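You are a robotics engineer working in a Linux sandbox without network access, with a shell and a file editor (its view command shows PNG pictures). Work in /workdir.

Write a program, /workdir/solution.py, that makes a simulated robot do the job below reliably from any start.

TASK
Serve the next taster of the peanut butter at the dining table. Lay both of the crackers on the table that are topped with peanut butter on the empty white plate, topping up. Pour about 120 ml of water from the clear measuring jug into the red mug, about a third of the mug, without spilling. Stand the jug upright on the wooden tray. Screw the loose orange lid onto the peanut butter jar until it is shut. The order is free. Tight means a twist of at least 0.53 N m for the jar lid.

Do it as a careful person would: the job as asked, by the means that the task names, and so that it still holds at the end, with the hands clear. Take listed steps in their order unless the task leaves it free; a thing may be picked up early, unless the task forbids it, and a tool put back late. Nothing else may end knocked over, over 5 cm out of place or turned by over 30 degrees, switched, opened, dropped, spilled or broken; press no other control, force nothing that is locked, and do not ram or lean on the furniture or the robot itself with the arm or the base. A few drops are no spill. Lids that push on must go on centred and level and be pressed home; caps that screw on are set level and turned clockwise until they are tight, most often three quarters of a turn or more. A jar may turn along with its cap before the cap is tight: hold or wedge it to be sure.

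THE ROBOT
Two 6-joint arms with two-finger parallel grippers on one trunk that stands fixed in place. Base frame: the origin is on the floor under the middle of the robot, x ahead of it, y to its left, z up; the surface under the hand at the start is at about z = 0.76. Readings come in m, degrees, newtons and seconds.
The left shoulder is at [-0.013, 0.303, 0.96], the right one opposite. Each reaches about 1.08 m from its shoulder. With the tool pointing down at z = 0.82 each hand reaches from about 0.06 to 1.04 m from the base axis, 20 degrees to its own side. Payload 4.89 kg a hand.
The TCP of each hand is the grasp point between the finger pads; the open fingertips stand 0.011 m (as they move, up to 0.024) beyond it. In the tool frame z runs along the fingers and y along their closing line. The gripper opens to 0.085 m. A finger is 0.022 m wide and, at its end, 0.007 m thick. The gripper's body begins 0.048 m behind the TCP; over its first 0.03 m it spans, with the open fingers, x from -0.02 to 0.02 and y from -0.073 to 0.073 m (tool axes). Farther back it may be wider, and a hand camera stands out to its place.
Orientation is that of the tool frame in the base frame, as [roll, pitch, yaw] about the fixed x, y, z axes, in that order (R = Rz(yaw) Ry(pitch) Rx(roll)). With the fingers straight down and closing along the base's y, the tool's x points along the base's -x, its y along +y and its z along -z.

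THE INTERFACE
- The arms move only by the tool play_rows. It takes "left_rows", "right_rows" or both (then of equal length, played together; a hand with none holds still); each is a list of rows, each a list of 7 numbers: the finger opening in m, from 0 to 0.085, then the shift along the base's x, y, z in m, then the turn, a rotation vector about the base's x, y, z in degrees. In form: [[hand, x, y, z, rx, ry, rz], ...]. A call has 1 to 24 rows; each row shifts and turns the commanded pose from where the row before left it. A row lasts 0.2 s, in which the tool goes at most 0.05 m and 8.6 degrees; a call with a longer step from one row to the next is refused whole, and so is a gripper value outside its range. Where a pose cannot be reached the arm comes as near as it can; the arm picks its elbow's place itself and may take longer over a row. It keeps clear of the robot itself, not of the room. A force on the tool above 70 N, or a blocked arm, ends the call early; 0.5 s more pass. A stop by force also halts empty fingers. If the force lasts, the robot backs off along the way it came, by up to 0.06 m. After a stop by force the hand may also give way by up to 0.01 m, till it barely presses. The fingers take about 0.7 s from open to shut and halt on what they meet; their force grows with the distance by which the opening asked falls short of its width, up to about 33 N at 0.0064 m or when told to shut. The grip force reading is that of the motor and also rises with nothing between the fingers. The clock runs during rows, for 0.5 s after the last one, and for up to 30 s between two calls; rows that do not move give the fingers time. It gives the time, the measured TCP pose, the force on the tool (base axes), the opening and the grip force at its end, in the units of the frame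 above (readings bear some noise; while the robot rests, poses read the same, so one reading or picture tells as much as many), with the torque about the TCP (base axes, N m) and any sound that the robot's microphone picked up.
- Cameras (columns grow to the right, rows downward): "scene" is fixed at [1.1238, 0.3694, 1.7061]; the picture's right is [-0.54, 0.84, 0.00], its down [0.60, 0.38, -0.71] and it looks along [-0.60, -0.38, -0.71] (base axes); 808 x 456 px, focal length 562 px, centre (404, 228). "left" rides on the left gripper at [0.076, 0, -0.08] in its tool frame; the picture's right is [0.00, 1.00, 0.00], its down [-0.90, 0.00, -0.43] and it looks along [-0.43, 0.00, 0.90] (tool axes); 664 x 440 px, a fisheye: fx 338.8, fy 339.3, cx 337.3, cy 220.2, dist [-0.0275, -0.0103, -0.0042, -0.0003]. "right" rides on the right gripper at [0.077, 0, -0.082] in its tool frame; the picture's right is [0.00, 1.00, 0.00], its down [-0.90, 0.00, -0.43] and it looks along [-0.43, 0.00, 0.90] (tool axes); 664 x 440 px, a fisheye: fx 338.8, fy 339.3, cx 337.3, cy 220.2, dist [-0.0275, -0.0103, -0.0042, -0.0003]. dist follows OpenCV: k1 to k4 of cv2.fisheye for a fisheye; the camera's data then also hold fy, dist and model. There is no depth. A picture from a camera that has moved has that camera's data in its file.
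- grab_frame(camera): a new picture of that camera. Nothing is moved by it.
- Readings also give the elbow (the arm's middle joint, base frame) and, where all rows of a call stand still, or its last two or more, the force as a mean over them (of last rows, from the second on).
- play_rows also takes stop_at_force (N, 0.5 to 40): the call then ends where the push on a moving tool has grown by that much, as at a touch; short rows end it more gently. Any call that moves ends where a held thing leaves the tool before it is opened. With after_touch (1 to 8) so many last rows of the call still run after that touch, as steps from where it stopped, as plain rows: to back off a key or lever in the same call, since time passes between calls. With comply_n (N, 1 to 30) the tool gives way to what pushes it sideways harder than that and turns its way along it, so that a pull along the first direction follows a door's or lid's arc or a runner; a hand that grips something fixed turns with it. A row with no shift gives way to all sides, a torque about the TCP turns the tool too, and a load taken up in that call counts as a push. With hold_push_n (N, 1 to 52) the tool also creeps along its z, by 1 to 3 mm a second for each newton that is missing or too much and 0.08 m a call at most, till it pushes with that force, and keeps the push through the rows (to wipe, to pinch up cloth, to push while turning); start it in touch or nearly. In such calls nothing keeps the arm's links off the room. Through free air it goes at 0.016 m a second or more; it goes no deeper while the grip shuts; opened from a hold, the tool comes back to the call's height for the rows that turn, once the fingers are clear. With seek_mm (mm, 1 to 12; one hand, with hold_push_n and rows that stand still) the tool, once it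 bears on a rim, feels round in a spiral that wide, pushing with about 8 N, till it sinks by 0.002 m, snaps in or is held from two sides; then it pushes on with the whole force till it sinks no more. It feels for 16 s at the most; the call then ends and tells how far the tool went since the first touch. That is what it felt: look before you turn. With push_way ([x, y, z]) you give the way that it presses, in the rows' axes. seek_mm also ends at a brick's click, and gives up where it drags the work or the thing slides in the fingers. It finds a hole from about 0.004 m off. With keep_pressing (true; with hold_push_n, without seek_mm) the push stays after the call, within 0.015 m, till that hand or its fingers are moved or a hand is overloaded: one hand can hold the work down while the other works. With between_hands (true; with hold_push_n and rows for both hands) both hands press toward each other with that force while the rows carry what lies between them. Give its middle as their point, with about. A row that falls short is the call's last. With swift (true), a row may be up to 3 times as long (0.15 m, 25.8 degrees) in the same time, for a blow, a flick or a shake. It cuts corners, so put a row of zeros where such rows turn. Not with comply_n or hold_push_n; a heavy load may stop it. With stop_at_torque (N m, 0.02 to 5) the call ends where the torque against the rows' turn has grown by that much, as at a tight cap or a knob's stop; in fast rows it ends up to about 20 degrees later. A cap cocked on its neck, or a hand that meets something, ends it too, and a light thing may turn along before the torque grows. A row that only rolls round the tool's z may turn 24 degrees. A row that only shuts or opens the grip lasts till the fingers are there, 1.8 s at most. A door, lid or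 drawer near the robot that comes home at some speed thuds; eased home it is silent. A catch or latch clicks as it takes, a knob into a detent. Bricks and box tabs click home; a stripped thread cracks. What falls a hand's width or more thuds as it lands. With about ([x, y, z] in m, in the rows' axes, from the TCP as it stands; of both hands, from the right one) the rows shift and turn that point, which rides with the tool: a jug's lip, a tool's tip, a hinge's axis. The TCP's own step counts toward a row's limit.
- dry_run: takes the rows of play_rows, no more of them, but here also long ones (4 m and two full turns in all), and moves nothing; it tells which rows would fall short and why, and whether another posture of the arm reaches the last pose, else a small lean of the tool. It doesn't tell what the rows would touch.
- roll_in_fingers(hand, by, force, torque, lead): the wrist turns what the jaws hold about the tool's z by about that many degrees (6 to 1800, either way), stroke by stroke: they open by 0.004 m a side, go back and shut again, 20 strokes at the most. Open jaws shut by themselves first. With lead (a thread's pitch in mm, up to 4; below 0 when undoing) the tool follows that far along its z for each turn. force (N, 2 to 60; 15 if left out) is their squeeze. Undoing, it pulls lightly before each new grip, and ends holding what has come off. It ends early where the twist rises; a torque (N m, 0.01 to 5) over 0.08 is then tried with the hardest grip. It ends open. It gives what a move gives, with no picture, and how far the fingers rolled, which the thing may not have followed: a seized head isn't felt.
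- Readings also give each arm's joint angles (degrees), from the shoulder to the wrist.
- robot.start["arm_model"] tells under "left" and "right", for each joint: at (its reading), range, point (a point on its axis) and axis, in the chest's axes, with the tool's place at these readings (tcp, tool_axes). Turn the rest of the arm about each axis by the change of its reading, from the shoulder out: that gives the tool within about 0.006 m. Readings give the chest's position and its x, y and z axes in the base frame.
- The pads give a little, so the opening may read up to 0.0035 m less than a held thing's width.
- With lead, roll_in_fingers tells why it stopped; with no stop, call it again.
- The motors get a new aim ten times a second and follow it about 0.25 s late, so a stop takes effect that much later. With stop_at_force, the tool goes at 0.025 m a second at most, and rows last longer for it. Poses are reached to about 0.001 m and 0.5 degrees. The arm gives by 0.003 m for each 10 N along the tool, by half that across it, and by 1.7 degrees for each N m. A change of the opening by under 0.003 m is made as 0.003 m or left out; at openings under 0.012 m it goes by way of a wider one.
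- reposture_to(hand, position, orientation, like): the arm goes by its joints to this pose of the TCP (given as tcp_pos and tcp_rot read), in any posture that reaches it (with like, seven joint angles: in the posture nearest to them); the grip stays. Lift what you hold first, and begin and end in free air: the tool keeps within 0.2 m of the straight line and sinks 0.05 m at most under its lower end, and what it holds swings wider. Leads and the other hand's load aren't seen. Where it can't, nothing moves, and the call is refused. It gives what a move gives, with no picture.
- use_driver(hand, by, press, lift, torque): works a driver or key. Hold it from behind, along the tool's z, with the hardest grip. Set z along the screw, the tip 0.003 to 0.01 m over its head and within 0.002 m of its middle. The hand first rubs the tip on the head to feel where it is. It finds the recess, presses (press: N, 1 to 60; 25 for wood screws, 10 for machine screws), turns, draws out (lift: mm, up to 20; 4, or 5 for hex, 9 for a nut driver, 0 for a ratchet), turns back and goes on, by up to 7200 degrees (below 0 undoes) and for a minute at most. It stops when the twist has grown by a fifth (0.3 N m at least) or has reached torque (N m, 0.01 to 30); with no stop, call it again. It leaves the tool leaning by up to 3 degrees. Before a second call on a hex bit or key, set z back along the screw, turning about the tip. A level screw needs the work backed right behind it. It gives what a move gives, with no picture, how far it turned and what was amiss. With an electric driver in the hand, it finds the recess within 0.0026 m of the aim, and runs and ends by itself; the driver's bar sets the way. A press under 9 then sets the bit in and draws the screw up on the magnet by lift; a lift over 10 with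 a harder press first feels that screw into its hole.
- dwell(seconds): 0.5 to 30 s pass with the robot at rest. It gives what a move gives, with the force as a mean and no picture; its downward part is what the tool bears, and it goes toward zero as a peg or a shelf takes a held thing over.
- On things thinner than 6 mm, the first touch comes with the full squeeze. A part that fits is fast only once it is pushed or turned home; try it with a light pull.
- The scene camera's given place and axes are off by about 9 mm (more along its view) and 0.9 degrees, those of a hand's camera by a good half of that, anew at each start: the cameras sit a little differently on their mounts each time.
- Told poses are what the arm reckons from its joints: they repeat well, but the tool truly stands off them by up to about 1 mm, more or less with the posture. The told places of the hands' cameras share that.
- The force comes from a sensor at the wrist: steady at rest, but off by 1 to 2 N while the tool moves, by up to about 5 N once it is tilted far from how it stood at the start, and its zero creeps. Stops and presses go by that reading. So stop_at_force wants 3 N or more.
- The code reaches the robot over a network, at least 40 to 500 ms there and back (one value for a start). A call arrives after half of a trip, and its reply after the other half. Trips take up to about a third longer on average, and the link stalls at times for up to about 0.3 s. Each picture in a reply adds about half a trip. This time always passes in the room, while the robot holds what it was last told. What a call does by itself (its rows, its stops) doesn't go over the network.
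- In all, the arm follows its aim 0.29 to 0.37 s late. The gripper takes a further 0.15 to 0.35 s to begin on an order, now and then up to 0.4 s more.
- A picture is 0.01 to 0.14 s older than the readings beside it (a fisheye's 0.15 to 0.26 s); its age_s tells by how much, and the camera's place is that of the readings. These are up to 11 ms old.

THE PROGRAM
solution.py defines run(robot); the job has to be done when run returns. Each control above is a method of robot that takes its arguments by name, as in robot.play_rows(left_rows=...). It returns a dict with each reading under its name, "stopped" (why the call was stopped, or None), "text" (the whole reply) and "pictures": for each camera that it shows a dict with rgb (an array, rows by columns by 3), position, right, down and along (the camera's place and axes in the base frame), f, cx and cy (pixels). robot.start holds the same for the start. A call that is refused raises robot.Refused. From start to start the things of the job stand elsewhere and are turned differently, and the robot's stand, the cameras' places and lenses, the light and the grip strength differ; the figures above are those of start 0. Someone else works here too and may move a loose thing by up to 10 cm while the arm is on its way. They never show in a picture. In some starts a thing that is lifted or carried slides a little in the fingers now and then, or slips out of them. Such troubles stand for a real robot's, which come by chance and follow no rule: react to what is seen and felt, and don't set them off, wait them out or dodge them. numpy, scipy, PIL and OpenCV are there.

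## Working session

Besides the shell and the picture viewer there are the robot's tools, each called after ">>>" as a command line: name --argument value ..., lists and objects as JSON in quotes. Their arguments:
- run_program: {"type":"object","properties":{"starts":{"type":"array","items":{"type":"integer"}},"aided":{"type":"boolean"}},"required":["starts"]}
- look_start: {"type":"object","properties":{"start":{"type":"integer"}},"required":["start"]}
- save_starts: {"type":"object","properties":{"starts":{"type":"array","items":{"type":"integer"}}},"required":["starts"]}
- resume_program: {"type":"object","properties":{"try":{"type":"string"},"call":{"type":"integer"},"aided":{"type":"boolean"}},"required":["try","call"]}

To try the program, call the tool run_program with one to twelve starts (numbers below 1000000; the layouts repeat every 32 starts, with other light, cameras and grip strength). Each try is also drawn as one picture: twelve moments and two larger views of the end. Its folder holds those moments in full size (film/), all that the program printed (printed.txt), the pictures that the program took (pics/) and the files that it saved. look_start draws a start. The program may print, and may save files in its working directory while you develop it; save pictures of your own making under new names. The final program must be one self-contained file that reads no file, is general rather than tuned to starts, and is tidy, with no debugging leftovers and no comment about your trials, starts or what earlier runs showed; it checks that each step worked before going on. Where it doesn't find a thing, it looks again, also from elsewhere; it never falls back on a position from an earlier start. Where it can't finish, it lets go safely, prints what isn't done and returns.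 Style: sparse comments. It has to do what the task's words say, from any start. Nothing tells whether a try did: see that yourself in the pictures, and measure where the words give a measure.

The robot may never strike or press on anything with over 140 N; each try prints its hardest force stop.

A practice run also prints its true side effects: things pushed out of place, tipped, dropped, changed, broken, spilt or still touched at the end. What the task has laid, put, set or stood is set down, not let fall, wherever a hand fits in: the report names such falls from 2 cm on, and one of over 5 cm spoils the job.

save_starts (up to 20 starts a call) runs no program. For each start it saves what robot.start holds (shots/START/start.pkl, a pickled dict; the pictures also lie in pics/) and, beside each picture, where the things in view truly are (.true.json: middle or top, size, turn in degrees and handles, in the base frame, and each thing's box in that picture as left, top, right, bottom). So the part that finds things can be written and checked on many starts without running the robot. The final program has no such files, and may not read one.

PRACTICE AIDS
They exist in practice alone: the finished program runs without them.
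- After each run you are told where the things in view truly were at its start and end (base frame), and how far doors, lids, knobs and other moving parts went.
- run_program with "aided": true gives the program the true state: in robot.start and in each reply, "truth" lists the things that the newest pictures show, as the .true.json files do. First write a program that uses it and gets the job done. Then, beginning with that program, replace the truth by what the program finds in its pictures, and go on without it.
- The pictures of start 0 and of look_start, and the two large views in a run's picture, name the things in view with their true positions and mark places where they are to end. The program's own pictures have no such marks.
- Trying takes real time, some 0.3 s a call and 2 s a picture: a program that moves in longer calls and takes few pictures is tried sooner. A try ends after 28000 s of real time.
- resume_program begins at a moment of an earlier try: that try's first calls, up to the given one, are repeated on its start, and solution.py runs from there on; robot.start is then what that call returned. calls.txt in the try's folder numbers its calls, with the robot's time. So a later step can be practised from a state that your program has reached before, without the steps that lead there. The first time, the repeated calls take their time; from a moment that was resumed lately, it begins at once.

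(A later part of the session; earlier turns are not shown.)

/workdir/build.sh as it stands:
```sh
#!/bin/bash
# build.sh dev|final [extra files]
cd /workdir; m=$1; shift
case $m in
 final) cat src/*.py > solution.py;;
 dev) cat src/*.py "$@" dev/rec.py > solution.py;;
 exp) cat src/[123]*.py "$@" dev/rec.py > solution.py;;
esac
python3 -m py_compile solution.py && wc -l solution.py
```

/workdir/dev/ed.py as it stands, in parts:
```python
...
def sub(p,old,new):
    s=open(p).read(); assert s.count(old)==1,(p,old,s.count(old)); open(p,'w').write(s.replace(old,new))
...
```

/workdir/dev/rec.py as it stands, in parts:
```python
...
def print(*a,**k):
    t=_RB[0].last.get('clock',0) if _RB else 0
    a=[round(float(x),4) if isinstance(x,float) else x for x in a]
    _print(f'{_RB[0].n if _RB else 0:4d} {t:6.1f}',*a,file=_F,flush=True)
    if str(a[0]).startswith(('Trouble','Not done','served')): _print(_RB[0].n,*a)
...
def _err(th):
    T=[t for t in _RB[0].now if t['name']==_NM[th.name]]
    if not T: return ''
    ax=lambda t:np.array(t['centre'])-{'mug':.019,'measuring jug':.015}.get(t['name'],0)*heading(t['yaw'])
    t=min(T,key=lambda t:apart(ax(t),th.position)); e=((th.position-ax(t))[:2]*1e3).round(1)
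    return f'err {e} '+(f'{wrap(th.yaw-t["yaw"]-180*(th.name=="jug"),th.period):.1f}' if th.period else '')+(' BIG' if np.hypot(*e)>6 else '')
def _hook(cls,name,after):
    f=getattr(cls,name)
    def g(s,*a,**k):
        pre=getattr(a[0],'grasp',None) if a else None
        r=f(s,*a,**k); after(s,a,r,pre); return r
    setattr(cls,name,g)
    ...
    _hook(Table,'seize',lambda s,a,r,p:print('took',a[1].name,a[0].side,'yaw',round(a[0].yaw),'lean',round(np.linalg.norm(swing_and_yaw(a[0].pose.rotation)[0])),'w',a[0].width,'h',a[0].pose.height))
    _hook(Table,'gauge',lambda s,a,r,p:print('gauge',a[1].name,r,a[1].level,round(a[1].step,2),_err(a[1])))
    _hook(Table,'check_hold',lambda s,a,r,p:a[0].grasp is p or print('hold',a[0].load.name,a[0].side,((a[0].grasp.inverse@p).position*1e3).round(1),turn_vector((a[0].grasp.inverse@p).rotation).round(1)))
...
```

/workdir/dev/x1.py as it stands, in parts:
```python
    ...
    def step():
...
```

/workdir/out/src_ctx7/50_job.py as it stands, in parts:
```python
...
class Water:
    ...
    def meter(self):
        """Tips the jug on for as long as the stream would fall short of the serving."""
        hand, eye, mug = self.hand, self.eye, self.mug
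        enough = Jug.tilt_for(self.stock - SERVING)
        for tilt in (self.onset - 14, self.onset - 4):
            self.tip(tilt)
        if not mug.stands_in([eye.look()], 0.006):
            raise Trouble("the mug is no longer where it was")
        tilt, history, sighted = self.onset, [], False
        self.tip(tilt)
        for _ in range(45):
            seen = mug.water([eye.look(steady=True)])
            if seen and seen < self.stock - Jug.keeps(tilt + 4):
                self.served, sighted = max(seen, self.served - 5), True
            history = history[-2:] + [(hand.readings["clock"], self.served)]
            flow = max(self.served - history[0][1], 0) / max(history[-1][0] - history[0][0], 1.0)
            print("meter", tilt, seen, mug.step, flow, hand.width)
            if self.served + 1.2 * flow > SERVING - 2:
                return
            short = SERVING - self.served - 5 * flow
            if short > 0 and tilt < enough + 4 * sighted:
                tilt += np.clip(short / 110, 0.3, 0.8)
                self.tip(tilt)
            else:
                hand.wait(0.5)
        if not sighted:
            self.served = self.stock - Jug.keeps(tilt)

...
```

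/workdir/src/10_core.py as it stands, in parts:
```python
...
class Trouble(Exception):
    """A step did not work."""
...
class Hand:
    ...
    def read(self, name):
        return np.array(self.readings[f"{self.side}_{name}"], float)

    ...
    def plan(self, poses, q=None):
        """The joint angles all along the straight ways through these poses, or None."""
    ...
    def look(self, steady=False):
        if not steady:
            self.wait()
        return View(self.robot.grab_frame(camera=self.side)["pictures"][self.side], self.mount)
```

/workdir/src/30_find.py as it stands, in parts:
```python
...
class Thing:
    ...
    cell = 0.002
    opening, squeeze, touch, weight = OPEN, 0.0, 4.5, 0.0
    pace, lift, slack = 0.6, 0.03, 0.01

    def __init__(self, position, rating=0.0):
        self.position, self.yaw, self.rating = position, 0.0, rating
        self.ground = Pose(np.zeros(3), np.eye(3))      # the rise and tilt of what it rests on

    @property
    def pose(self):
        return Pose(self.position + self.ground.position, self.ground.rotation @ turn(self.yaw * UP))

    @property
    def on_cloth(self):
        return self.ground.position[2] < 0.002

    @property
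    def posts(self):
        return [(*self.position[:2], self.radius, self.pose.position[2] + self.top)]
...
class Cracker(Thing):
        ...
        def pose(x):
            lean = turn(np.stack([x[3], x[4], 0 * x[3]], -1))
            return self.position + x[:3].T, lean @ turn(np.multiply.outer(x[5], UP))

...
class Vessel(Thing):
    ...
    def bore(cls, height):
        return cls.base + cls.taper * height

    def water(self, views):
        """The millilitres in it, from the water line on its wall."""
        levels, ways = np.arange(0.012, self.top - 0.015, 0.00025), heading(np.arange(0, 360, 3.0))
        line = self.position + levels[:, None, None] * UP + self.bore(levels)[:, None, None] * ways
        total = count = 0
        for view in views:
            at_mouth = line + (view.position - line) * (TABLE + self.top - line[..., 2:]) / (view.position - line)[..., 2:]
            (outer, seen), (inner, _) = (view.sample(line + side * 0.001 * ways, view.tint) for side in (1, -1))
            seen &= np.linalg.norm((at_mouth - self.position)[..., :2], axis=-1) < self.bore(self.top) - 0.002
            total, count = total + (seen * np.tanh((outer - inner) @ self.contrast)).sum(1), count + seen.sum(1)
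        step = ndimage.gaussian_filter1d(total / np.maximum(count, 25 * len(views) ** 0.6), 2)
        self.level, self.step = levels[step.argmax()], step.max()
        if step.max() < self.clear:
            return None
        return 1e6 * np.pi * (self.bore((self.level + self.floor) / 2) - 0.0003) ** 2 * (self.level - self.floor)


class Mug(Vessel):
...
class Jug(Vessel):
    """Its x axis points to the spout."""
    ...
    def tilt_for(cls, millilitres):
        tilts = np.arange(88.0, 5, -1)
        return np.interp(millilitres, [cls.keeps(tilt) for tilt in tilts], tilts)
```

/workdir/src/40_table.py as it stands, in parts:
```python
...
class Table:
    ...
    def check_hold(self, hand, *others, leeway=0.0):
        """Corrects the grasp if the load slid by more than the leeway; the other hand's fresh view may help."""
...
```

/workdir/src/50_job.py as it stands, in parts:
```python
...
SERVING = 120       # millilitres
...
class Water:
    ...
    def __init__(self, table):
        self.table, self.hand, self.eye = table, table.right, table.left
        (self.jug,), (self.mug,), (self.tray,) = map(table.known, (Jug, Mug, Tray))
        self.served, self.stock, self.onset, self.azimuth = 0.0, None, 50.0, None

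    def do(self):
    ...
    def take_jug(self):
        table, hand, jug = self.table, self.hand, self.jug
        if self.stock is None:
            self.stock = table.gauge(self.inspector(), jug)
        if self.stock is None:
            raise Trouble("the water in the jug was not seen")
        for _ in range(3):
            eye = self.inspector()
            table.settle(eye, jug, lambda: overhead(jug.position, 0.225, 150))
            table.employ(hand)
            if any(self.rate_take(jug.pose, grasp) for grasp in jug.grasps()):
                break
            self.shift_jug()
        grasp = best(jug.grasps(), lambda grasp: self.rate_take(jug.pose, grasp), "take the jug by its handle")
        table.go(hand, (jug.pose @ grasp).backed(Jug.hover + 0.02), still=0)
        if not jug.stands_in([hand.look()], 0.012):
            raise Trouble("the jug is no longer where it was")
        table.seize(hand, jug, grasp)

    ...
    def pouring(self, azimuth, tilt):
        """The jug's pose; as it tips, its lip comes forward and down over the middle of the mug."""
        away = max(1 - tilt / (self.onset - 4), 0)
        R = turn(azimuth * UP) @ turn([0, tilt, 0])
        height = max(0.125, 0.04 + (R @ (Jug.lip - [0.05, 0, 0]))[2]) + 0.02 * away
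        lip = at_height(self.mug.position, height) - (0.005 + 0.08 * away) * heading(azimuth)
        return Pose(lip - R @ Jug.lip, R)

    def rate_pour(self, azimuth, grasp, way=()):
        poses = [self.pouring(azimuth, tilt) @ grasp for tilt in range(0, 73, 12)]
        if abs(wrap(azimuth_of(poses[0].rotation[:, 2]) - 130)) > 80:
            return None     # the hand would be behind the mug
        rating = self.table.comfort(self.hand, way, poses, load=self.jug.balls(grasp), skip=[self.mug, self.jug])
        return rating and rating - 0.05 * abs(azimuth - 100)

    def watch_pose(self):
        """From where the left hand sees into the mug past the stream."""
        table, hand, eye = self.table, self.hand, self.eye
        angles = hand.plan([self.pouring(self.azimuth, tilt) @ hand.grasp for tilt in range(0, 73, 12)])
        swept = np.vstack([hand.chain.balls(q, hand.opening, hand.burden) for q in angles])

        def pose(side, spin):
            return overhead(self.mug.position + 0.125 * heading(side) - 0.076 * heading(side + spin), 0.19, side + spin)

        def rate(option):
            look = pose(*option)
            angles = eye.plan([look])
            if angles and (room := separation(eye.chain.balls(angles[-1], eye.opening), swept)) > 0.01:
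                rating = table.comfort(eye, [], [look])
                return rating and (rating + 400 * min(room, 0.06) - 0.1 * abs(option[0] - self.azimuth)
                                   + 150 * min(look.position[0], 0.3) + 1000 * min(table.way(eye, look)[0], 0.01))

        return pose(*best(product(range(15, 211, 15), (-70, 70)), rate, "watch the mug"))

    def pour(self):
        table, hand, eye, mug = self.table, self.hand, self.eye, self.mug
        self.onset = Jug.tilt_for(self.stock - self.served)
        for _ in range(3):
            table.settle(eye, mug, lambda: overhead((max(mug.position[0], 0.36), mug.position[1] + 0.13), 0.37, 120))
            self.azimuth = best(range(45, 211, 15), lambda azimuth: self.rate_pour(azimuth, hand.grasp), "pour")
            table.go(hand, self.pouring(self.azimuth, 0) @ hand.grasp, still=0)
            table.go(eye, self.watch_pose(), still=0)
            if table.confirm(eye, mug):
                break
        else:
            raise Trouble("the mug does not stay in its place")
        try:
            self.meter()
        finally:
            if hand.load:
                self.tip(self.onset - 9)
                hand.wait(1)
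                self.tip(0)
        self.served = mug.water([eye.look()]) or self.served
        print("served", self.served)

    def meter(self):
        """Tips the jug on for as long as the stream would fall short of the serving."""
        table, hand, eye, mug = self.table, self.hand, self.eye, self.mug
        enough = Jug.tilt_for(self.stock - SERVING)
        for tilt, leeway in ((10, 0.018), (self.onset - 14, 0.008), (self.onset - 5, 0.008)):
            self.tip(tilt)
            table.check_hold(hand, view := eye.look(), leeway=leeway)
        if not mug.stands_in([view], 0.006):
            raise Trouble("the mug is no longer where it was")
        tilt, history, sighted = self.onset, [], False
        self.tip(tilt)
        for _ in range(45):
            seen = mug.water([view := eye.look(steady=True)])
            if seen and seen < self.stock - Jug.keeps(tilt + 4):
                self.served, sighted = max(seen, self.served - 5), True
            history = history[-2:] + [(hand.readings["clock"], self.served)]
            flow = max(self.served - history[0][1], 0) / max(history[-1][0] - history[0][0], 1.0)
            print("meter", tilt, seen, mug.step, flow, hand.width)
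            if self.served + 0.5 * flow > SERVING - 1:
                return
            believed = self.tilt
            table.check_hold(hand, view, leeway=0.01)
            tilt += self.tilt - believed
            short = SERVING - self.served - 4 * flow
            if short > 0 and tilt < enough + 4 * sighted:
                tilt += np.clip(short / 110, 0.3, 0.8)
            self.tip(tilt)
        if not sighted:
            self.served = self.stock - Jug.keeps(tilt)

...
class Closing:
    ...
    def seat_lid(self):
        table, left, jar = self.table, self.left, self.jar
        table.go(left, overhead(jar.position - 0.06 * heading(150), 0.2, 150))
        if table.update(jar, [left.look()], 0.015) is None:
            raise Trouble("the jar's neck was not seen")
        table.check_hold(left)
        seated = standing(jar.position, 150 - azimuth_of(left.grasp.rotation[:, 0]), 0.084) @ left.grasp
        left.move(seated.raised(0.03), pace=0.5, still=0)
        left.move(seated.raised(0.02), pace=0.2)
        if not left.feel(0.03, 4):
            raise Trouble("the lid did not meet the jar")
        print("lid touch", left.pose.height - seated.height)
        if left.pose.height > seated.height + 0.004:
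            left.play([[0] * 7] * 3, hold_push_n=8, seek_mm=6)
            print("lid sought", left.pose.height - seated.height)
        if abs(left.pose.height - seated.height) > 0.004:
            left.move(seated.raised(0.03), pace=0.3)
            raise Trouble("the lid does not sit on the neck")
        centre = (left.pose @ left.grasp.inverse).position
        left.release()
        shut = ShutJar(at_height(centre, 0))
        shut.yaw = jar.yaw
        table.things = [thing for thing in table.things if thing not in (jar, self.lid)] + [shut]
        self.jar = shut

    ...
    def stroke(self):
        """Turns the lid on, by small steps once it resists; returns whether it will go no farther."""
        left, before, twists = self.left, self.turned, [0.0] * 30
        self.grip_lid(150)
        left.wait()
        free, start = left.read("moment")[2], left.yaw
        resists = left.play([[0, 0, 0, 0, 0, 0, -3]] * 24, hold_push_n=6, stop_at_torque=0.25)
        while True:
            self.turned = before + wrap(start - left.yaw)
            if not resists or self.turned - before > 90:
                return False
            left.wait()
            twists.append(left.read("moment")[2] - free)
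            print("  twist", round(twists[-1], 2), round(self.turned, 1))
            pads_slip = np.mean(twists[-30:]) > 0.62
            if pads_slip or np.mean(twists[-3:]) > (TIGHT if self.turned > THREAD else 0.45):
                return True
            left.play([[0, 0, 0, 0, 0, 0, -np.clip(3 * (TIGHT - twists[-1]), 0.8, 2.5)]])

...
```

```bash
cd /workdir && cp -r src out/src_ctx8 && cat dev/ed.py && cat dev/all.sh dev/dead.py && cat > /tmp/e1.py <<'EOF'
exec(open('/workdir/dev/ed.py').read())
sub(J,'''    def rate_pour(self, azimuth, grasp, way=()):
        poses = [self.pouring(azimuth, tilt) @ grasp for tilt in range(0, 73, 12)]
''','''    def pour_way(self, azimuth, grasp):
        return [self.pouring(azimuth, tilt) @ grasp for tilt in np.linspace(0, self.enough + 6, 7)]

    def rate_pour(self, azimuth, grasp, way=()):
        poses = self.pour_way(azimuth, grasp)
''')
sub(J,'''        angles = hand.plan([self.pouring(self.azimuth, tilt) @ hand.grasp for tilt in range(0, 73, 12)])
''','''        angles = hand.plan(self.pour_way(self.azimuth, hand.grasp))
''')
sub(J,'''        self.served, self.stock, self.onset, self.azimuth = 0.0, None, 50.0, None
''','''        self.served, self.stock, self.azimuth = 0.0, None, None
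        self.onset = self.enough = None     # the tilts at which the water begins to run and a serving is out
''')
sub(J,'''            raise Trouble("the water in the jug was not seen")
''','''            raise Trouble("the water in the jug was not seen")
        self.onset, self.enough = Jug.tilt_for(self.stock - np.array([self.served, SERVING]))
''')
sub(J,'''        enough = Jug.tilt_for(self.stock - SERVING)
''','')
sub(J,'''            table.check_hold(hand, view := eye.look(), leeway=leeway)
''','''            self.check_hold(view := eye.look(), leeway)
''')
sub(J,'''            table.check_hold(hand, view, leeway=0.01)
''','''            self.check_hold(view, 0.01)
''')
sub(J,'tilt < enough + 4','tilt < self.enough + 4')
sub(J,'''        table, hand, eye, mug = self.table, self.hand, self.eye, self.mug
        for tilt, leeway''','''        hand, eye, mug = self.hand, self.eye, self.mug
        for tilt, leeway''')
sub(J,'''    @property
    def tilt(self):
        axis =''','''    def check_hold(self, view, leeway):
        grasp = self.hand.grasp
        self.table.check_hold(self.hand, view, leeway=leeway)
        if self.hand.grasp is not grasp and self.rate_pour(self.azimuth, self.hand.grasp) is None:
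            raise Trouble("the jug has slid too far in the fingers")

    @property
    def tilt(self):
        axis =''')
EOF
python3 /tmp/e1.py && diff -r out/src_ctx8 src
```

```text
import os; os.chdir('/workdir')
def sub(p,old,new):
    s=open(p).read(); assert s.count(old)==1,(p,old,s.count(old)); open(p,'w').write(s.replace(old,new))
def between(p,a,b,new):
    s=open(p).read(); assert s.count(a)==1,(a,s.count(a)); i=s.index(a); j=s.index(b,i); open(p,'w').write(s[:i]+new+s[j:])
C,V,M,F,T,J='src/10_core.py','src/20_view.py','src/25_match.py','src/30_find.py','src/40_table.py','src/50_job.py'
cd /workdir; (python3 dev/fake3.py $(seq 0 15) "$@" > /tmp/f1.txt 2>&1 & python3 dev/fake3.py $(seq 16 31) "$@" > /tmp/f2.txt 2>&1; wait; cat /tmp/f1.txt /tmp/f2.txt | sed -e 's/time [0-9]* calls [0-9]* pics [0-9]*//' -e 's/ jar 0.0 0//' -e "s/[]',[]//g" | cut -c1-130 | uniq > /tmp/all.txt; grep -v -B0 '^> [0-9]' -A1 /tmp/all.txt | head -50; echo; grep '^> [0-9]' /tmp/all.txt | awk '{for(i=1;i<=NF;i++){if($i=="gap")g=$(i+1);if($i=="arms")a=$(i+1)} printf "%s:%s/%s ",$2,g,a}')
import re,sys
blk=[]
for l in open('/tmp/all.txt'):
    l=l.rstrip(); blk.append(l)
    if re.match(r'> \d',l):
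        gap=float(re.search(r'gap (\S+)',l).group(1))
        odd=[x for x in blk if x.startswith(('Not','> EXC')) or (x.startswith('Trouble') and not re.search('blocked|slipped',x))]
        if odd or gap<0 or ' jar ' in l:
            out=[]
            for i,x in enumerate(blk[:-1]):
                if x in odd and x[:50] not in [o[:50] for o in out]:
                    j=max([k for k in range(i) if blk[k].startswith(('> s','> b','moved'))],default=None)
                    if j is not None and blk[j] not in out: out.append(blk[j])
                    out.append(x[:9] if x.startswith('Not') else x)
            print(l[:6],re.search(r'( jar \S+ \S+)?',l[l.find('cpu')+6:]).group(0),l[l.find('gap'):l.find('arms')] if gap<0 else '','|',' | '.join(dict.fromkeys(o.replace('Trouble: ','') for o in out)))
        blk=[]
diff -r out/src_ctx8/50_job.py src/50_job.py
16c16,17
<         self.served, self.stock, self.onset, self.azimuth = 0.0, None, 50.0, None
---
>         self.served, self.stock, self.azimuth = 0.0, None, None
>         self.onset = self.enough = None     # the tilts at which the water begins to run and a serving is out
55a57
>         self.onset, self.enough = Jug.tilt_for(self.stock - np.array([self.served, SERVING]))
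123a126,128
>     def pour_way(self, azimuth, grasp):
>         return [self.pouring(azimuth, tilt) @ grasp for tilt in np.linspace(0, self.enough + 6, 7)]
> 
125c130
<         poses = [self.pouring(azimuth, tilt) @ grasp for tilt in range(0, 73, 12)]
---
>         poses = self.pour_way(azimuth, grasp)
134c139
<         angles = hand.plan([self.pouring(self.azimuth, tilt) @ hand.grasp for tilt in range(0, 73, 12)])
---
>         angles = hand.plan(self.pour_way(self.azimuth, hand.grasp))
174,175c179
<         table, hand, eye, mug = self.table, self.hand, self.eye, self.mug
<         enough = Jug.tilt_for(self.stock - SERVING)
---
>         hand, eye, mug = self.hand, self.eye, self.mug
178c182
<             table.check_hold(hand, view := eye.look(), leeway=leeway)
---
>             self.check_hold(view := eye.look(), leeway)
193c197
<             table.check_hold(hand, view, leeway=0.01)
---
>             self.check_hold(view, 0.01)
196c200
<             if short > 0 and tilt < enough + 4 * sighted:
---
>             if short > 0 and tilt < self.enough + 4 * sighted:
200a205,210
> 
>     def check_hold(self, view, leeway):
>         grasp = self.hand.grasp
>         self.table.check_hold(self.hand, view, leeway=leeway)
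>         if self.hand.grasp is not grasp and self.rate_pour(self.azimuth, self.hand.grasp) is None:
>             raise Trouble("the jug has slid too far in the fingers")
```

```bash
cd /workdir && cat > /tmp/e2.py <<'EOF'
exec(open('/workdir/dev/ed.py').read())
sub(J,'''        print("served", self.served)
''','')
sub(J,'''            print("meter", tilt, seen, mug.step, flow, hand.width)
''','')
sub(J,'''        print("lid touch", left.pose.height - seated.height)
''','')
sub(J,'''            print("lid sought", left.pose.height - seated.height)
''','')
sub(J,'''            print("  twist", round(twists[-1], 2), round(self.turned, 1))
''','')
sub(F,'''        self.level, self.step = levels[step.argmax()], step.max()
        if step.max() < self.clear:
            return None
        return 1e6 * np.pi * (self.bore((self.level + self.floor) / 2) - 0.0003) ** 2 * (self.level - self.floor)
''','''        if step.max() < self.clear:
            return None
        level = levels[step.argmax()]
        return 1e6 * np.pi * (self.bore((level + self.floor) / 2) - 0.0003) ** 2 * (level - self.floor)
''')
R='dev/rec.py'
sub(R,"print('gauge',a[1].name,r,a[1].level,round(a[1].step,2),_err(a[1])))","""print('gauge',a[1].name,r,_err(a[1])))
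    _hook(Mug,'water',lambda s,a,r,p:print('level',r and round(r),'tilt',_W and round(_W[0].tilt,1)))
    _W=[]; _hook(Water,'__init__',lambda s,a,r,p:_W.append(s))
    _hook(Water,'pour',lambda s,a,r,p:print('served',round(s.served),'az',s.azimuth))
    _hook(Closing,'stroke',lambda s,a,r,p:print('stroke',r,'turned',round(s.turned),'moment',s.left.read('moment')[2],'h',s.left.pose.height))
    _hook(Closing,'screw',lambda s,a,r,p:print('served lid turned',round(s.turned)))""")
EOF
python3 /tmp/e2.py && grep -n "print" src/*.py; bash dev/all.sh
```

```text
src/20_view.py:92:    """Camera rays toward the same bits of the cloth's print, for each pair of views."""
src/50_job.py:535:            print("Trouble:", trouble)
src/50_job.py:539:            print("Trouble:", trouble)
src/50_job.py:541:        print(f"Not done: {what} ({amiss})")

0:0.015/0.095 1:0.016/0.031 2:0.015/0.032 3:0.016/0.067 4:0.015/0.005 5:0.015/0.096 6:0.008/0.095 7:0.013/0.082 8:0.006/0.095 9:0.006/0.022 10:0.016/0.095 11:0.014/0.095 12:0.005/0.095 13:0.002/0.031 14:0.014/0.067 15:0.015/0.095 16:0.015/0.049 17:0.016/0.096 18:0.014/0.044 19:0.009/0.039 20:0.015/0.095 21:0.015/0.044 22:0.016/0.067 23:0.015/0.095 24:0.016/0.006 25:0.016/0.067 26:0.014/0.095 27:0.015/0.096 28:0.016/0.095 29:0.016/0.095 30:0.015/0.095 31:0.016/0.096 
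```

```bash
cd /workdir && ./build.sh dev
```

```text
1941 solution.py
```

>>> run_program --starts '[16,17,18,21,22,25]' --aided true

```text
start 16: the program ran to its end; ended at 691 s after 393 calls; force stops 0; side effects: none; picture: runs/029_start16/film.png
truly, at the start (base frame, m): topped cracker middle [0.585, -0.533, 0.762], turned -57.0 degrees; snack plate middle [0.62, -0.13, 0.77], turned 180.0 degrees; topped cracker middle [0.511, -0.302, 0.762], turned -5.0 degrees; measuring jug middle [0.35, -0.31, 0.832], turned 49.0 degrees; mug middle [0.437, -0.013, 0.807], turned -6.0 degrees; wooden tray middle [0.395, 0.381, 0.791], turned 96.0 degrees; peanut butter jar middle [0.752, -0.403, 0.808], turned 99.0 degrees; pine cone middle [0.629, -0.759, 0.943], turned -160.0 degrees; mini pumpkin middle [0.39, -0.778, 0.957], turned -160.0 degrees; pepper shaker cap middle [0.603, -0.732, 0.864], turned 180.0 degrees; frozen button middle [0.442, -0.724, 0.837], slid to -0.0 (shut 0.0, open 0.002); salt shaker cap middle [0.663, -0.732, 0.864], turned 180.0 degrees; brew button middle [0.82, -0.712, 1.02], slid to -0.0 (shut 0.0, open 0.002); silk flower bunch middle [0.374, -0.905, 1.049], turned 180.0 degrees; painted pumpkin middle [0.592, -0.868, 0.983], turned 180.0 degrees; vinegar cruet cap middle [0.604, -0.792, 0.864], turned 180.0 degrees
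truly, at the end (base frame, m): topped cracker middle [0.615, -0.162, 0.768], turned -97.0 degrees; snack plate middle [0.62, -0.13, 0.77], turned 180.0 degrees; topped cracker middle [0.623, -0.093, 0.768], turned 85.0 degrees; measuring jug middle [0.391, 0.375, 0.841], turned 31.0 degrees; mug middle [0.437, -0.013, 0.807], turned -6.0 degrees; wooden tray middle [0.395, 0.381, 0.791], turned 96.0 degrees; peanut butter jar middle [0.754, -0.402, 0.808], turned 83.0 degrees; jar lid middle [0.754, -0.403, 0.85], turned 169.0 degrees; brew button middle [0.82, -0.712, 1.02], slid to -0.0 (shut 0.0, open 0.002); pine cone middle [0.629, -0.759, 0.943], turned -160.0 degrees; tasting card middle [0.67, -0.368, 0.76], its own corners [[0.766, -0.321, 0.76], [0.597, -0.29, 0.76], [0.574, -0.414, 0.76], [0.744, -0.445, 0.76]], 100% lying open
truly, parts that move: frozen button slides from 0 (shut) to 2 (open) mm: -0 at the start, -0 to -0 on the way, -0 at the end; brew button slides from 0 (shut) to 2 (open) mm: -0 at the start, -0 to -0 on the way, -0 at the end; stop button slides from 0 (shut) to 2 (open) mm: -0 at the start, -0 to -0 on the way, -0 at the end; strong button slides from 0 (shut) to 2 (open) mm: -0 at the start, -0 to -0 on the way, -0 at the end; browning dial turns from 0 (shut) to 250 (open) degrees: 100 at the start, 100 to 100 on the way, 100 at the end; reheat button slides from 0 (shut) to 2 (open) mm: -0 at the start, -0 to -0 on the way, -0 at the end; cancel button slides from 0 (shut) to 2 (open) mm: -0 at the start, -0 to -0 on the way, -0 at the end
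141 served 118 az 180
318 served lid turned 285

start 17: the program ran to its end; ended at 932 s after 501 calls; force stops 0; side effects: none; picture: runs/029_start17/film.png
truly, at the start (base frame, m): topped cracker middle [0.593, -0.442, 0.762], turned -4.0 degrees; snack plate middle [0.62, -0.03, 0.77], turned -180.0 degrees; topped cracker middle [0.513, -0.339, 0.762], turned -147.0 degrees; measuring jug middle [0.274, -0.085, 0.832], turned 19.0 degrees; mug middle [0.33, 0.179, 0.807], turned 117.0 degrees; wooden tray middle [0.376, 0.484, 0.791], turned 90.0 degrees; peanut butter jar middle [0.703, -0.453, 0.808], turned -162.0 degrees; pine cone middle [0.629, -0.659, 0.943], turned -160.0 degrees; mini pumpkin middle [0.39, -0.678, 0.957], turned -160.0 degrees; pepper shaker cap middle [0.603, -0.632, 0.864], turned -180.0 degrees; teaspoon middle [0.705, 0.135, 0.767], turned -85.0 degrees; salt shaker cap middle [0.663, -0.632, 0.864], turned -180.0 degrees; frozen button middle [0.443, -0.624, 0.837], slid to -0.0 (shut 0.0, open 0.002); peanut butter dollop middle [0.594, -0.442, 0.769]; mug middle [0.685, 0.305, 0.807], turned 150.0 degrees; peanut butter dollop middle [0.514, -0.339, 0.768]
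truly, at the end (base frame, m): topped cracker middle [0.621, -0.066, 0.768], turned 92.0 degrees; snack plate middle [0.62, -0.03, 0.77], turned 180.0 degrees; topped cracker middle [0.62, 0.004, 0.768], turned 176.0 degrees; measuring jug middle [0.369, 0.433, 0.841], turned 30.0 degrees; mug middle [0.33, 0.179, 0.807], turned 117.0 degrees; wooden tray middle [0.376, 0.484, 0.791], turned 90.0 degrees; peanut butter jar middle [0.706, -0.454, 0.808], turned -159.0 degrees; pine cone middle [0.629, -0.659, 0.943], turned -160.0 degrees; pepper shaker cap middle [0.603, -0.632, 0.864], turned -180.0 degrees; salt shaker cap middle [0.663, -0.632, 0.864], turned -180.0 degrees; coffee maker lid middle [0.842, -0.746, 1.103], turned to -0.0 degrees (shut 0.0, open 100.0); painted pumpkin middle [0.592, -0.768, 0.983], turned 180.0 degrees; mini pumpkin middle [0.39, -0.678, 0.957], turned -160.0 degrees; vinegar cruet cap middle [0.605, -0.692, 0.864], turned 180.0 degrees; pepper shaker middle [0.603, -0.632, 0.826], turned 180.0 degrees; salt shaker middle [0.663, -0.632, 0.826], turned 180.0 degrees
truly, parts that move: frozen button slides from 0 (shut) to 2 (open) mm: -0 at the start, -0 to -0 on the way, -0 at the end; coffee maker lid turns from 0 (shut) to 100 (open) degrees: -0 at the start, -0 to -0 on the way, -0 at the end; brew button slides from 0 (shut) to 2 (open) mm: -0 at the start, -0 to -0 on the way, -0 at the end; browning dial turns from 0 (shut) to 250 (open) degrees: 100 at the start, 100 to 100 on the way, 100 at the end; reheat button slides from 0 (shut) to 2 (open) mm: -0 at the start, -0 to -0 on the way, -0 at the end; cancel button slides from 0 (shut) to 2 (open) mm: -0 at the start, -0 to -0 on the way, -0 at the end
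146 served 120 az 180
200 Trouble: stopped in row 3 (left hand): the held thing left the tool; the commanded pose is now the measured one
232 Trouble: stopped in row 1 (left hand): the held thing left the tool; the commanded pose is now the measured one
266 Trouble: the left hand missed the lid
297 Trouble: stopped in row 3 (left hand): the held thing left the tool; the commanded pose is now the measured one
329 Trouble: stopped in row 3 (left hand): the held thing left the tool; the commanded pose is now the measured one
363 Trouble: the left hand missed the lid
394 Trouble: stopped in row 3 (left hand): the held thing left the tool; the commanded pose is now the measured one
404 Not done: screwing the lid on (stopped in row 3 (left hand): the held thing left the tool; the commanded pose is now the measured one)
483 Trouble: the jar could not be pinned down

start 18: the program ran to its end; ended at 679 s after 420 calls; force stops 0; side effects: none; picture: runs/029_start18/film.png
truly, at the start (base frame, m): topped cracker middle [0.521, -0.488, 0.762], turned 165.0 degrees; snack plate middle [0.67, -0.08, 0.77], turned 180.0 degrees; topped cracker middle [0.524, -0.175, 0.762], turned -82.0 degrees; measuring jug middle [0.377, -0.162, 0.832], turned 104.0 degrees; mug middle [0.311, 0.069, 0.807], turned 98.0 degrees; wooden tray middle [0.412, 0.356, 0.791], turned -15.0 degrees; peanut butter jar middle [0.719, -0.436, 0.808], turned 47.0 degrees; peanut butter dollop middle [0.52, -0.488, 0.769]; mini pumpkin middle [0.44, -0.728, 0.957], turned -160.0 degrees; jar lid middle [0.648, -0.256, 0.77], turned 180.0 degrees; peanut butter dollop middle [0.524, -0.174, 0.768]; frozen button middle [0.493, -0.674, 0.837], slid to -0.0 (shut 0.0,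 open 0.002); teaspoon middle [0.755, 0.085, 0.767], turned -85.0 degrees; mug middle [0.735, 0.255, 0.807], turned 150.0 degrees; tasting card middle [0.72, -0.318, 0.76], its own corners [[0.816, -0.272, 0.76], [0.647, -0.24, 0.76], [0.624, -0.364, 0.76], [0.793, -0.396, 0.76]], 100% lying open; pepper shaker cap middle [0.653, -0.682, 0.864], turned 180.0 degrees
truly, at the end (base frame, m): topped cracker middle [0.66, -0.114, 0.768], turned -108.0 degrees; snack plate middle [0.67, -0.08, 0.77], turned 180.0 degrees; topped cracker middle [0.681, -0.049, 0.768], turned -20.0 degrees; measuring jug middle [0.405, 0.353, 0.841], turned 18.0 degrees; mug middle [0.311, 0.069, 0.807], turned 98.0 degrees; wooden tray middle [0.412, 0.356, 0.791], turned -15.0 degrees; peanut butter jar middle [0.722, -0.435, 0.808], turned 30.0 degrees; jar lid middle [0.722, -0.435, 0.85], turned -161.0 degrees; pine cone middle [0.679, -0.709, 0.943], turned -160.0 degrees; pepper shaker cap middle [0.653, -0.682, 0.864], turned 180.0 degrees; salt shaker cap middle [0.713, -0.682, 0.864], turned 180.0 degrees; mini pumpkin middle [0.44, -0.728, 0.957], turned -160.0 degrees
truly, parts that move: frozen button slides from 0 (shut) to 2 (open) mm: -0 at the start, -0 to -0 on the way, -0 at the end; browning dial turns from 0 (shut) to 250 (open) degrees: 100 at the start, 100 to 100 on the way, 100 at the end; brew button slides from 0 (shut) to 2 (open) mm: -0 at the start, -0 to -0 on the way, -0 at the end; reheat button slides from 0 (shut) to 2 (open) mm: -0 at the start, -0 to -0 on the way, -0 at the end; stop button slides from 0 (shut) to 2 (open) mm: -0 at the start, -0 to -0 on the way, -0 at the end; toaster lever slides from 0 (shut) to 60 (open) mm: -0 at the start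, -0 to -0 on the way, -0 at the end; cancel button slides from 0 (shut) to 2 (open) mm: -0 at the start, -0 to -0 on the way, -0 at the end
141 served 117 az 195
312 served lid turned 286
355 Trouble: the cracker slipped out of the right hand

start 21: the program ran to its end; ended at 734 s after 354 calls; force stops 0; side effects: none; picture: runs/029_start21/film.png
truly, at the start (base frame, m): topped cracker middle [0.602, -0.422, 0.762], turned -123.0 degrees; snack plate middle [0.62, -0.03, 0.77], turned 180.0 degrees; topped cracker middle [0.485, -0.367, 0.762], turned 7.0 degrees; measuring jug middle [0.312, -0.064, 0.832], turned 89.0 degrees; mug middle [0.299, 0.155, 0.807], turned -65.0 degrees; wooden tray middle [0.361, 0.476, 0.791], turned -104.0 degrees; peanut butter jar middle [0.817, -0.366, 0.808], turned 49.0 degrees; mini pumpkin middle [0.39, -0.678, 0.957], turned -160.0 degrees; pine cone middle [0.629, -0.659, 0.943], turned -160.0 degrees; pepper shaker cap middle [0.603, -0.632, 0.864], turned 180.0 degrees; peanut butter dollop middle [0.484, -0.367, 0.768]; frozen button middle [0.443, -0.624, 0.837], slid to -0.0 (shut 0.0, open 0.002); brew button middle [0.82, -0.612, 1.02], slid to -0.0 (shut 0.0, open 0.002); silk flower bunch middle [0.374, -0.805, 1.049], turned 180.0 degrees; salt shaker cap middle [0.663, -0.632, 0.864], turned 180.0 degrees; peanut butter dollop middle [0.601, -0.423, 0.769]
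truly, at the end (base frame, m): topped cracker middle [0.619, -0.057, 0.768], turned -2.0 degrees; snack plate middle [0.62, -0.03, 0.77], turned 180.0 degrees; topped cracker middle [0.621, 0.01, 0.768], turned 87.0 degrees; measuring jug middle [0.36, 0.47, 0.841], turned 15.0 degrees; mug middle [0.299, 0.155, 0.807], turned -65.0 degrees; wooden tray middle [0.361, 0.476, 0.791], turned -104.0 degrees; peanut butter jar middle [0.818, -0.364, 0.808], turned 46.0 degrees; pine cone middle [0.629, -0.659, 0.943], turned -160.0 degrees; pepper shaker cap middle [0.603, -0.632, 0.864], turned 180.0 degrees; salt shaker cap middle [0.663, -0.632, 0.864], turned 180.0 degrees; jar lid middle [0.818, -0.364, 0.85], turned -117.0 degrees; coffee maker lid middle [0.842, -0.747, 1.103], turned to -0.0 degrees (shut 0.0, open 100.0); painted pumpkin middle [0.592, -0.768, 0.983], turned 180.0 degrees; mini pumpkin middle [0.39, -0.678, 0.957], turned -160.0 degrees; vinegar cruet cap middle [0.605, -0.692, 0.864], turned 180.0 degrees; oil cruet cap middle [0.665, -0.692, 0.864], turned 180.0 degrees
truly, parts that move: frozen button slides from 0 (shut) to 2 (open) mm: -0 at the start, -0 to -0 on the way, -0 at the end; brew button slides from 0 (shut) to 2 (open) mm: -0 at the start, -0 to -0 on the way, -0 at the end; coffee maker lid turns from 0 (shut) to 100 (open) degrees: -0 at the start, -0 to -0 on the way, -0 at the end; browning dial turns from 0 (shut) to 250 (open) degrees: 100 at the start, 100 to 100 on the way, 100 at the end; reheat button slides from 0 (shut) to 2 (open) mm: -0 at the start, -0 to -0 on the way, -0 at the end; cancel button slides from 0 (shut) to 2 (open) mm: -0 at the start, -0 to -0 on the way, -0 at the end
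144 served 123 az 180
278 served lid turned 268

start 22: the program ran to its end; ended at 1167 s after 542 calls; force stops 0; side effects: tasting card was pushed out of place; picture: runs/029_start22/film.png
truly, at the start (base frame, m): topped cracker middle [0.603, -0.487, 0.762], turned -73.0 degrees; snack plate middle [0.62, -0.03, 0.77], turned -180.0 degrees; topped cracker middle [0.494, -0.411, 0.762], turned 169.0 degrees; measuring jug middle [0.357, -0.119, 0.832], turned 56.0 degrees; mug middle [0.312, 0.055, 0.807], turned 179.0 degrees; wooden tray middle [0.385, 0.437, 0.791], turned -177.0 degrees; peanut butter jar middle [0.786, -0.335, 0.808], turned 37.0 degrees; peanut butter dollop middle [0.495, -0.412, 0.768]; jar lid middle [0.599, -0.206, 0.77], turned -180.0 degrees; mini pumpkin middle [0.39, -0.678, 0.957], turned -160.0 degrees; peanut butter dollop middle [0.603, -0.488, 0.769]; pine cone middle [0.629, -0.659, 0.943], turned -160.0 degrees; frozen button middle [0.443, -0.624, 0.837], slid to -0.0 (shut 0.0, open 0.002); tasting card middle [0.67, -0.268, 0.76], its own corners [[0.766, -0.221, 0.76], [0.597, -0.19, 0.76], [0.574, -0.314, 0.76], [0.743, -0.345, 0.76]], 100% lying open; pepper shaker cap middle [0.603, -0.632, 0.864], turned -180.0 degrees
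truly, at the end (base frame, m): topped cracker middle [0.648, 0.015, 0.772], turned 57.0 degrees; snack plate middle [0.62, -0.03, 0.77], turned -180.0 degrees; topped cracker middle [0.609, -0.046, 0.768], turned 177.0 degrees; measuring jug middle [0.379, 0.436, 0.841], turned 32.0 degrees; mug middle [0.312, 0.055, 0.807], turned 179.0 degrees; wooden tray middle [0.385, 0.437, 0.791], turned -177.0 degrees; peanut butter jar middle [0.788, -0.333, 0.808], turned 15.0 degrees; pine cone middle [0.629, -0.659, 0.943], turned -160.0 degrees; jar lid middle [0.788, -0.333, 0.85], turned -160.0 degrees; pepper shaker cap middle [0.603, -0.632, 0.864], turned -180.0 degrees; salt shaker cap middle [0.663, -0.632, 0.864], turned -180.0 degrees; coffee maker lid middle [0.842, -0.746, 1.103], turned to -0.0 degrees (shut 0.0, open 100.0); painted pumpkin middle [0.592, -0.768, 0.983], turned 180.0 degrees; mini pumpkin middle [0.39, -0.678, 0.957], turned -160.0 degrees; vinegar cruet cap middle [0.605, -0.692, 0.864], turned 180.0 degrees; oil cruet cap middle [0.665, -0.692, 0.864], turned 180.0 degrees
truly, parts that move: frozen button slides from 0 (shut) to 2 (open) mm: -0 at the start, -0 to -0 on the way, -0 at the end; brew button slides from 0 (shut) to 2 (open) mm: -0 at the start, -0 to -0 on the way, -0 at the end; coffee maker lid turns from 0 (shut) to 100 (open) degrees: -0 at the start, -0 to -0 on the way, -0 at the end; strong button slides from 0 (shut) to 2 (open) mm: -0 at the start, -0 to -0 on the way, -0 at the end; stop button slides from 0 (shut) to 2 (open) mm: -0 at the start, -0 to -0 on the way, -0 at the end; browning dial turns from 0 (shut) to 250 (open) degrees: 100 at the start, 100 to 100 on the way, 100 at the end; reheat button slides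 from 0 (shut) to 2 (open) mm: -0 at the start, -0 to -0 on the way, -0 at the end; cancel button slides from 0 (shut) to 2 (open) mm: -0 at the start, -0 to -0 on the way, -0 at the end
137 served 116 az 195
271 Trouble: the lid does not come tight
332 served lid turned 913
351 Trouble: the cracker slipped out of the right hand
384 Trouble: the cracker slipped out of the right hand
413 Trouble: the cracker slipped out of the right hand
443 Trouble: the cracker slipped out of the right hand
484 Trouble: the cracker slipped out of the right hand
519 Trouble: the jar met something too soon

start 25: the program ran to its end; ended at 626 s after 375 calls; force stops 0; side effects: none; picture: runs/029_start25/film.png
truly, at the start (base frame, m): topped cracker middle [0.57, -0.374, 0.762], turned 178.0 degrees; snack plate middle [0.67, -0.08, 0.77], turned 180.0 degrees; topped cracker middle [0.539, -0.487, 0.762], turned -89.0 degrees; measuring jug middle [0.447, -0.144, 0.832], turned -165.0 degrees; mug middle [0.411, 0.156, 0.807], turned -93.0 degrees; wooden tray middle [0.42, 0.425, 0.791], turned 31.0 degrees; peanut butter jar middle [0.822, -0.348, 0.808], turned -10.0 degrees; pine cone middle [0.679, -0.709, 0.943], turned -160.0 degrees; pepper shaker cap middle [0.653, -0.682, 0.864], turned 180.0 degrees; brew button middle [0.87, -0.662, 1.02], slid to -0.0 (shut 0.0, open 0.002); salt shaker cap middle [0.713, -0.682, 0.864], turned 180.0 degrees; peanut butter dollop middle [0.539, -0.486, 0.768]; peanut butter dollop middle [0.569, -0.374, 0.769]; mini pumpkin middle [0.44, -0.728, 0.957], turned -160.0 degrees; frozen button middle [0.493, -0.674, 0.837], slid to -0.0 (shut 0.0, open 0.002); pepper shaker middle [0.653, -0.682, 0.826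], turned 180.0 degrees
truly, at the end (base frame, m): topped cracker middle [0.68, -0.045, 0.768], turned -107.0 degrees; snack plate middle [0.67, -0.08, 0.77], turned 180.0 degrees; topped cracker middle [0.662, -0.108, 0.768], turned -15.0 degrees; measuring jug middle [0.429, 0.427, 0.841], turned -136.0 degrees; mug middle [0.411, 0.156, 0.807], turned -93.0 degrees; wooden tray middle [0.42, 0.425, 0.791], turned 31.0 degrees; peanut butter jar middle [0.823, -0.348, 0.808], turned -20.0 degrees; pine cone middle [0.679, -0.709, 0.943], turned -160.0 degrees; jar lid middle [0.823, -0.348, 0.85], turned -161.0 degrees; pepper shaker cap middle [0.653, -0.682, 0.864], turned 180.0 degrees; salt shaker cap middle [0.713, -0.682, 0.864], turned 180.0 degrees; mini pumpkin middle [0.44, -0.728, 0.957], turned -160.0 degrees
truly, parts that move: brew button slides from 0 (shut) to 2 (open) mm: -0 at the start, -0 to -0 on the way, -0 at the end; frozen button slides from 0 (shut) to 2 (open) mm: -0 at the start, -0 to -0 on the way, -0 at the end; reheat button slides from 0 (shut) to 2 (open) mm: -0 at the start, -0 to -0 on the way, -0 at the end; browning dial turns from 0 (shut) to 250 (open) degrees: 100 at the start, 100 to 100 on the way, 100 at the end; cancel button slides from 0 (shut) to 2 (open) mm: -0 at the start, -0 to -0 on the way, -0 at the end
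142 served 115 az 75
300 served lid turned 278
```

```bash
cd /workdir; sed -n '/served 120/,$p' runs/029_start17/log.txt | cut -c1-170 | head -90
```

```text
 146  213.8 served 120 az 180
 149  219.9 update tray [0.3744 0.4837] off 0.0005 rating 0.73 err [-1.6 -0.3] -0.4
 156  231.9 hold jug right [ 2.1 -0.   6.7] [ 2.5  1.1 -1.4]
 158  238.9 feel jug True h 0.1148 foot 0.0088
 169  258.6 update jar [ 0.703  -0.4517] off 0.0019 rating 0.69 err [-0.   1.3] 
 175  272.9 took jar right yaw 60 lean 0 w 0.0718 h 0.0905
 179  284.1 feel jar True h 0.0615 foot 0.0005
 184  291.4 update lid [ 0.5971 -0.2057] off 0.0003 rating 0.75 err [-1.9  0.3] 
 189  303.0 took lid right yaw 60 lean 0 w 0.0733 h 0.0502
 194  316.0 hold lid right [-4.3  0.  12. ] [-0. 10. -0.]
 200  330.0 Trouble: stopped in row 3 (left hand): the held thing left the tool; the commanded pose is now the measured one
 208  350.7 feel lid True h 0.032 foot 0.0014
 213  358.0 update lid [ 0.3821 -0.2734] off 0.0037 rating 0.72 err [ 0.1 -1.4] 
 216  361.3 update lid [ 0.3808 -0.2708] off 0.0029 rating 0.76 err [-1.2  1.2] 
 221  372.8 took lid right yaw 165 lean 0 w 0.0733 h 0.0493
 226  384.7 hold lid right [-5.2  0.  12. ] [-0.  11.1 -0. ]
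 232  398.9 Trouble: stopped in row 1 (left hand): the held thing left the tool; the commanded pose is now the measured one
 240  418.8 feel lid True h 0.0379 foot 0.0076
 245  425.7 update lid [ 0.3834 -0.2745] off 0.0061 rating 0.73 err [-1.6  0.5] 
 248  429.0 update lid [ 0.3832 -0.2744] off 0.0003 rating 0.78 err [-1.8  0.6] 
 253  441.7 took lid right yaw 165 lean 0 w 0.0733 h 0.0485
 258  453.5 hold lid right [-5.9  0.  12. ] [-0.  10.7  0. ]
 266  473.0 Trouble: the left hand missed the lid
 273  491.9 feel lid True h 0.0246 foot -0.0056
 278  498.8 update lid [ 0.3845 -0.2771] off 0.0083 rating 0.72 err [-0.5 -0.1] 
 281  502.3 update lid [ 0.3833 -0.2769] off 0.0012 rating 0.76 err [-1.7  0.1] 
 286  514.7 took lid right yaw 165 lean 0 w 0.0729 h 0.0497
 291  526.5 hold lid right [-5.1  0.  12. ] [ 0.  11.8 -0. ]
 297  540.5 Trouble: stopped in row 3 (left hand): the held thing left the tool; the commanded pose is now the measured one
 305  560.6 feel lid True h 0.0396 foot 0.0094
 310  567.6 update lid [ 0.3853 -0.2783] off 0.0094 rating 0.72 err [ 1.3 -2.3] 
 313  571.1 update lid [ 0.3821 -0.2761] off 0.0039 rating 0.76 err [-1.9 -0.1] 
 318  582.9 took lid right yaw 165 lean 0 w 0.0722 h 0.0491
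 323  594.7 hold lid right [-5.5 -0.  12. ] [-0.  11.1  0. ]
 329  609.6 Trouble: stopped in row 3 (left hand): the held thing left the tool; the commanded pose is now the measured one
 337  630.6 feel lid True h 0.0277 foot -0.0025
 342  637.5 update lid [ 0.3813 -0.272 ] off 0.0019 rating 0.72 err [ 0.3 -2. ] 
 345  640.8 update lid [ 0.3788 -0.27  ] off 0.0032 rating 0.76 err [-2.2  0. ] 
 350  653.0 took lid right yaw 166 lean 0 w 0.0725 h 0.0492
 355  664.8 hold lid right [-5.7  0.  12. ] [-0.  11.2  0. ]
 363  683.7 Trouble: the left hand missed the lid
 370  702.6 feel lid True h 0.0265 foot -0.0036
 375  709.7 update lid [ 0.3822 -0.2743] off 0.0047 rating 0.72 err [ 0.2 -2.3] 
 378  713.0 update lid [ 0.3801 -0.2719] off 0.0032 rating 0.77 err [-1.9  0.1] 
 383  724.8 took lid right yaw 165 lean 0 w 0.0725 h 0.0492
 388  736.6 hold lid right [-5.7  0.  12. ] [-0. 11.  0.]
 394  750.7 Trouble: stopped in row 3 (left hand): the held thing left the tool; the commanded pose is now the measured one
 402  771.8 feel lid True h 0.0296 foot -0.0006
 404  775.7 Not done: screwing the lid on (stopped in row 3 (left hand): the held thing left the tool; the commanded pose is now the measured one)
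 407  779.4 update plate [ 0.6186 -0.0306] off 0.0001 rating 0.61 err [-1.4 -0.6] 
 410  783.6 update cracker [ 0.5113 -0.3388] off 0.0012 rating 0.58 err [-1.7  0.2] -0.9
 414  793.7 feel None True h 0.0156 foot None
 417  798.4 took cracker right yaw 122 lean 0 w 0.0529 h 0.0286
 422  806.3 update plate [ 0.6179 -0.0298] off 0.0011 rating 0.3 err [-2.1  0.2] 
 424  810.2 feel cracker True h 0.0271 foot 0.0065
 428  815.2 update cracker [0.6185 0.0022] off 0.0036 rating 0.49 err [-1.5 -1.8] 1.5
 431  820.0 update plate [ 0.619  -0.0311] off 0.0017 rating 0.62 err [-1.  -1.1] 
 434  824.4 update cracker [ 0.5921 -0.4424] off 0.0016 rating 0.52 err [-0.9 -0.4] -1.2
 438  834.6 feel None True h 0.0155 foot None
 441  839.3 took cracker right yaw 175 lean 0 w 0.0533 h 0.0287
 447  850.3 update plate [ 0.6196 -0.0309] off 0.0007 rating 0.28 err [-0.4 -0.9] 
 449  854.1 feel cracker True h 0.027 foot 0.0064
 453  859.1 update cracker [ 0.6195 -0.0651] off 0.0032 rating 0.47 err [-1.5  0.9] 0.8
 456  863.9 update plate [ 0.6186 -0.0305] off 0.001 rating 0.61 err [-1.4 -0.5] 
 459  867.5 update jar [ 0.4182 -0.1133] off 0.0038 rating 0.65 err [-1.8 -2.3] 
 462  871.3 update jar [ 0.4182 -0.1133] off None rating 0.65 err [-1.8 -2.3] 
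 465  874.5 update jar [ 0.4184 -0.1134] off 0.0002 rating 0.67 err [-1.6 -2.4] 
 468  878.4 update jar [ 0.4184 -0.1134] off None rating 0.67 err [-1.6 -2.4] 
 471  881.5 update jar [ 0.4172 -0.1136] off 0.0011 rating 0.67 err [-2.8 -2.6] 
 474  885.4 update jar [ 0.4172 -0.1136] off None rating 0.67 err [-2.8 -2.6] 
 477  888.5 update jar [ 0.4176 -0.1135] off 0.0003 rating 0.67 err [-2.4 -2.5] 
 480  892.4 update jar [ 0.4176 -0.1135] off None rating 0.67 err [-2.4 -2.5] 
 483  895.6 update jar [ 0.4183 -0.1134] off 0.0007 rating 0.68 err [-1.7 -2.4] 
 483  895.6 Trouble: the jar could not be pinned down
 488  902.6 update jar [ 0.4176 -0.1106] off 0.0029 rating 0.66 err [-2.4  0.4] 
 494  916.5 took jar right yaw 150 lean 0 w 0.0707 h 0.0911
 496  924.4 feel jar True h 0.0636 foot 0.0026
 500  929.4 update jar [ 0.7038 -0.453 ] off 0.0006 rating 0.67 err [-2.2  1. ] 
 501  932.1 end
```

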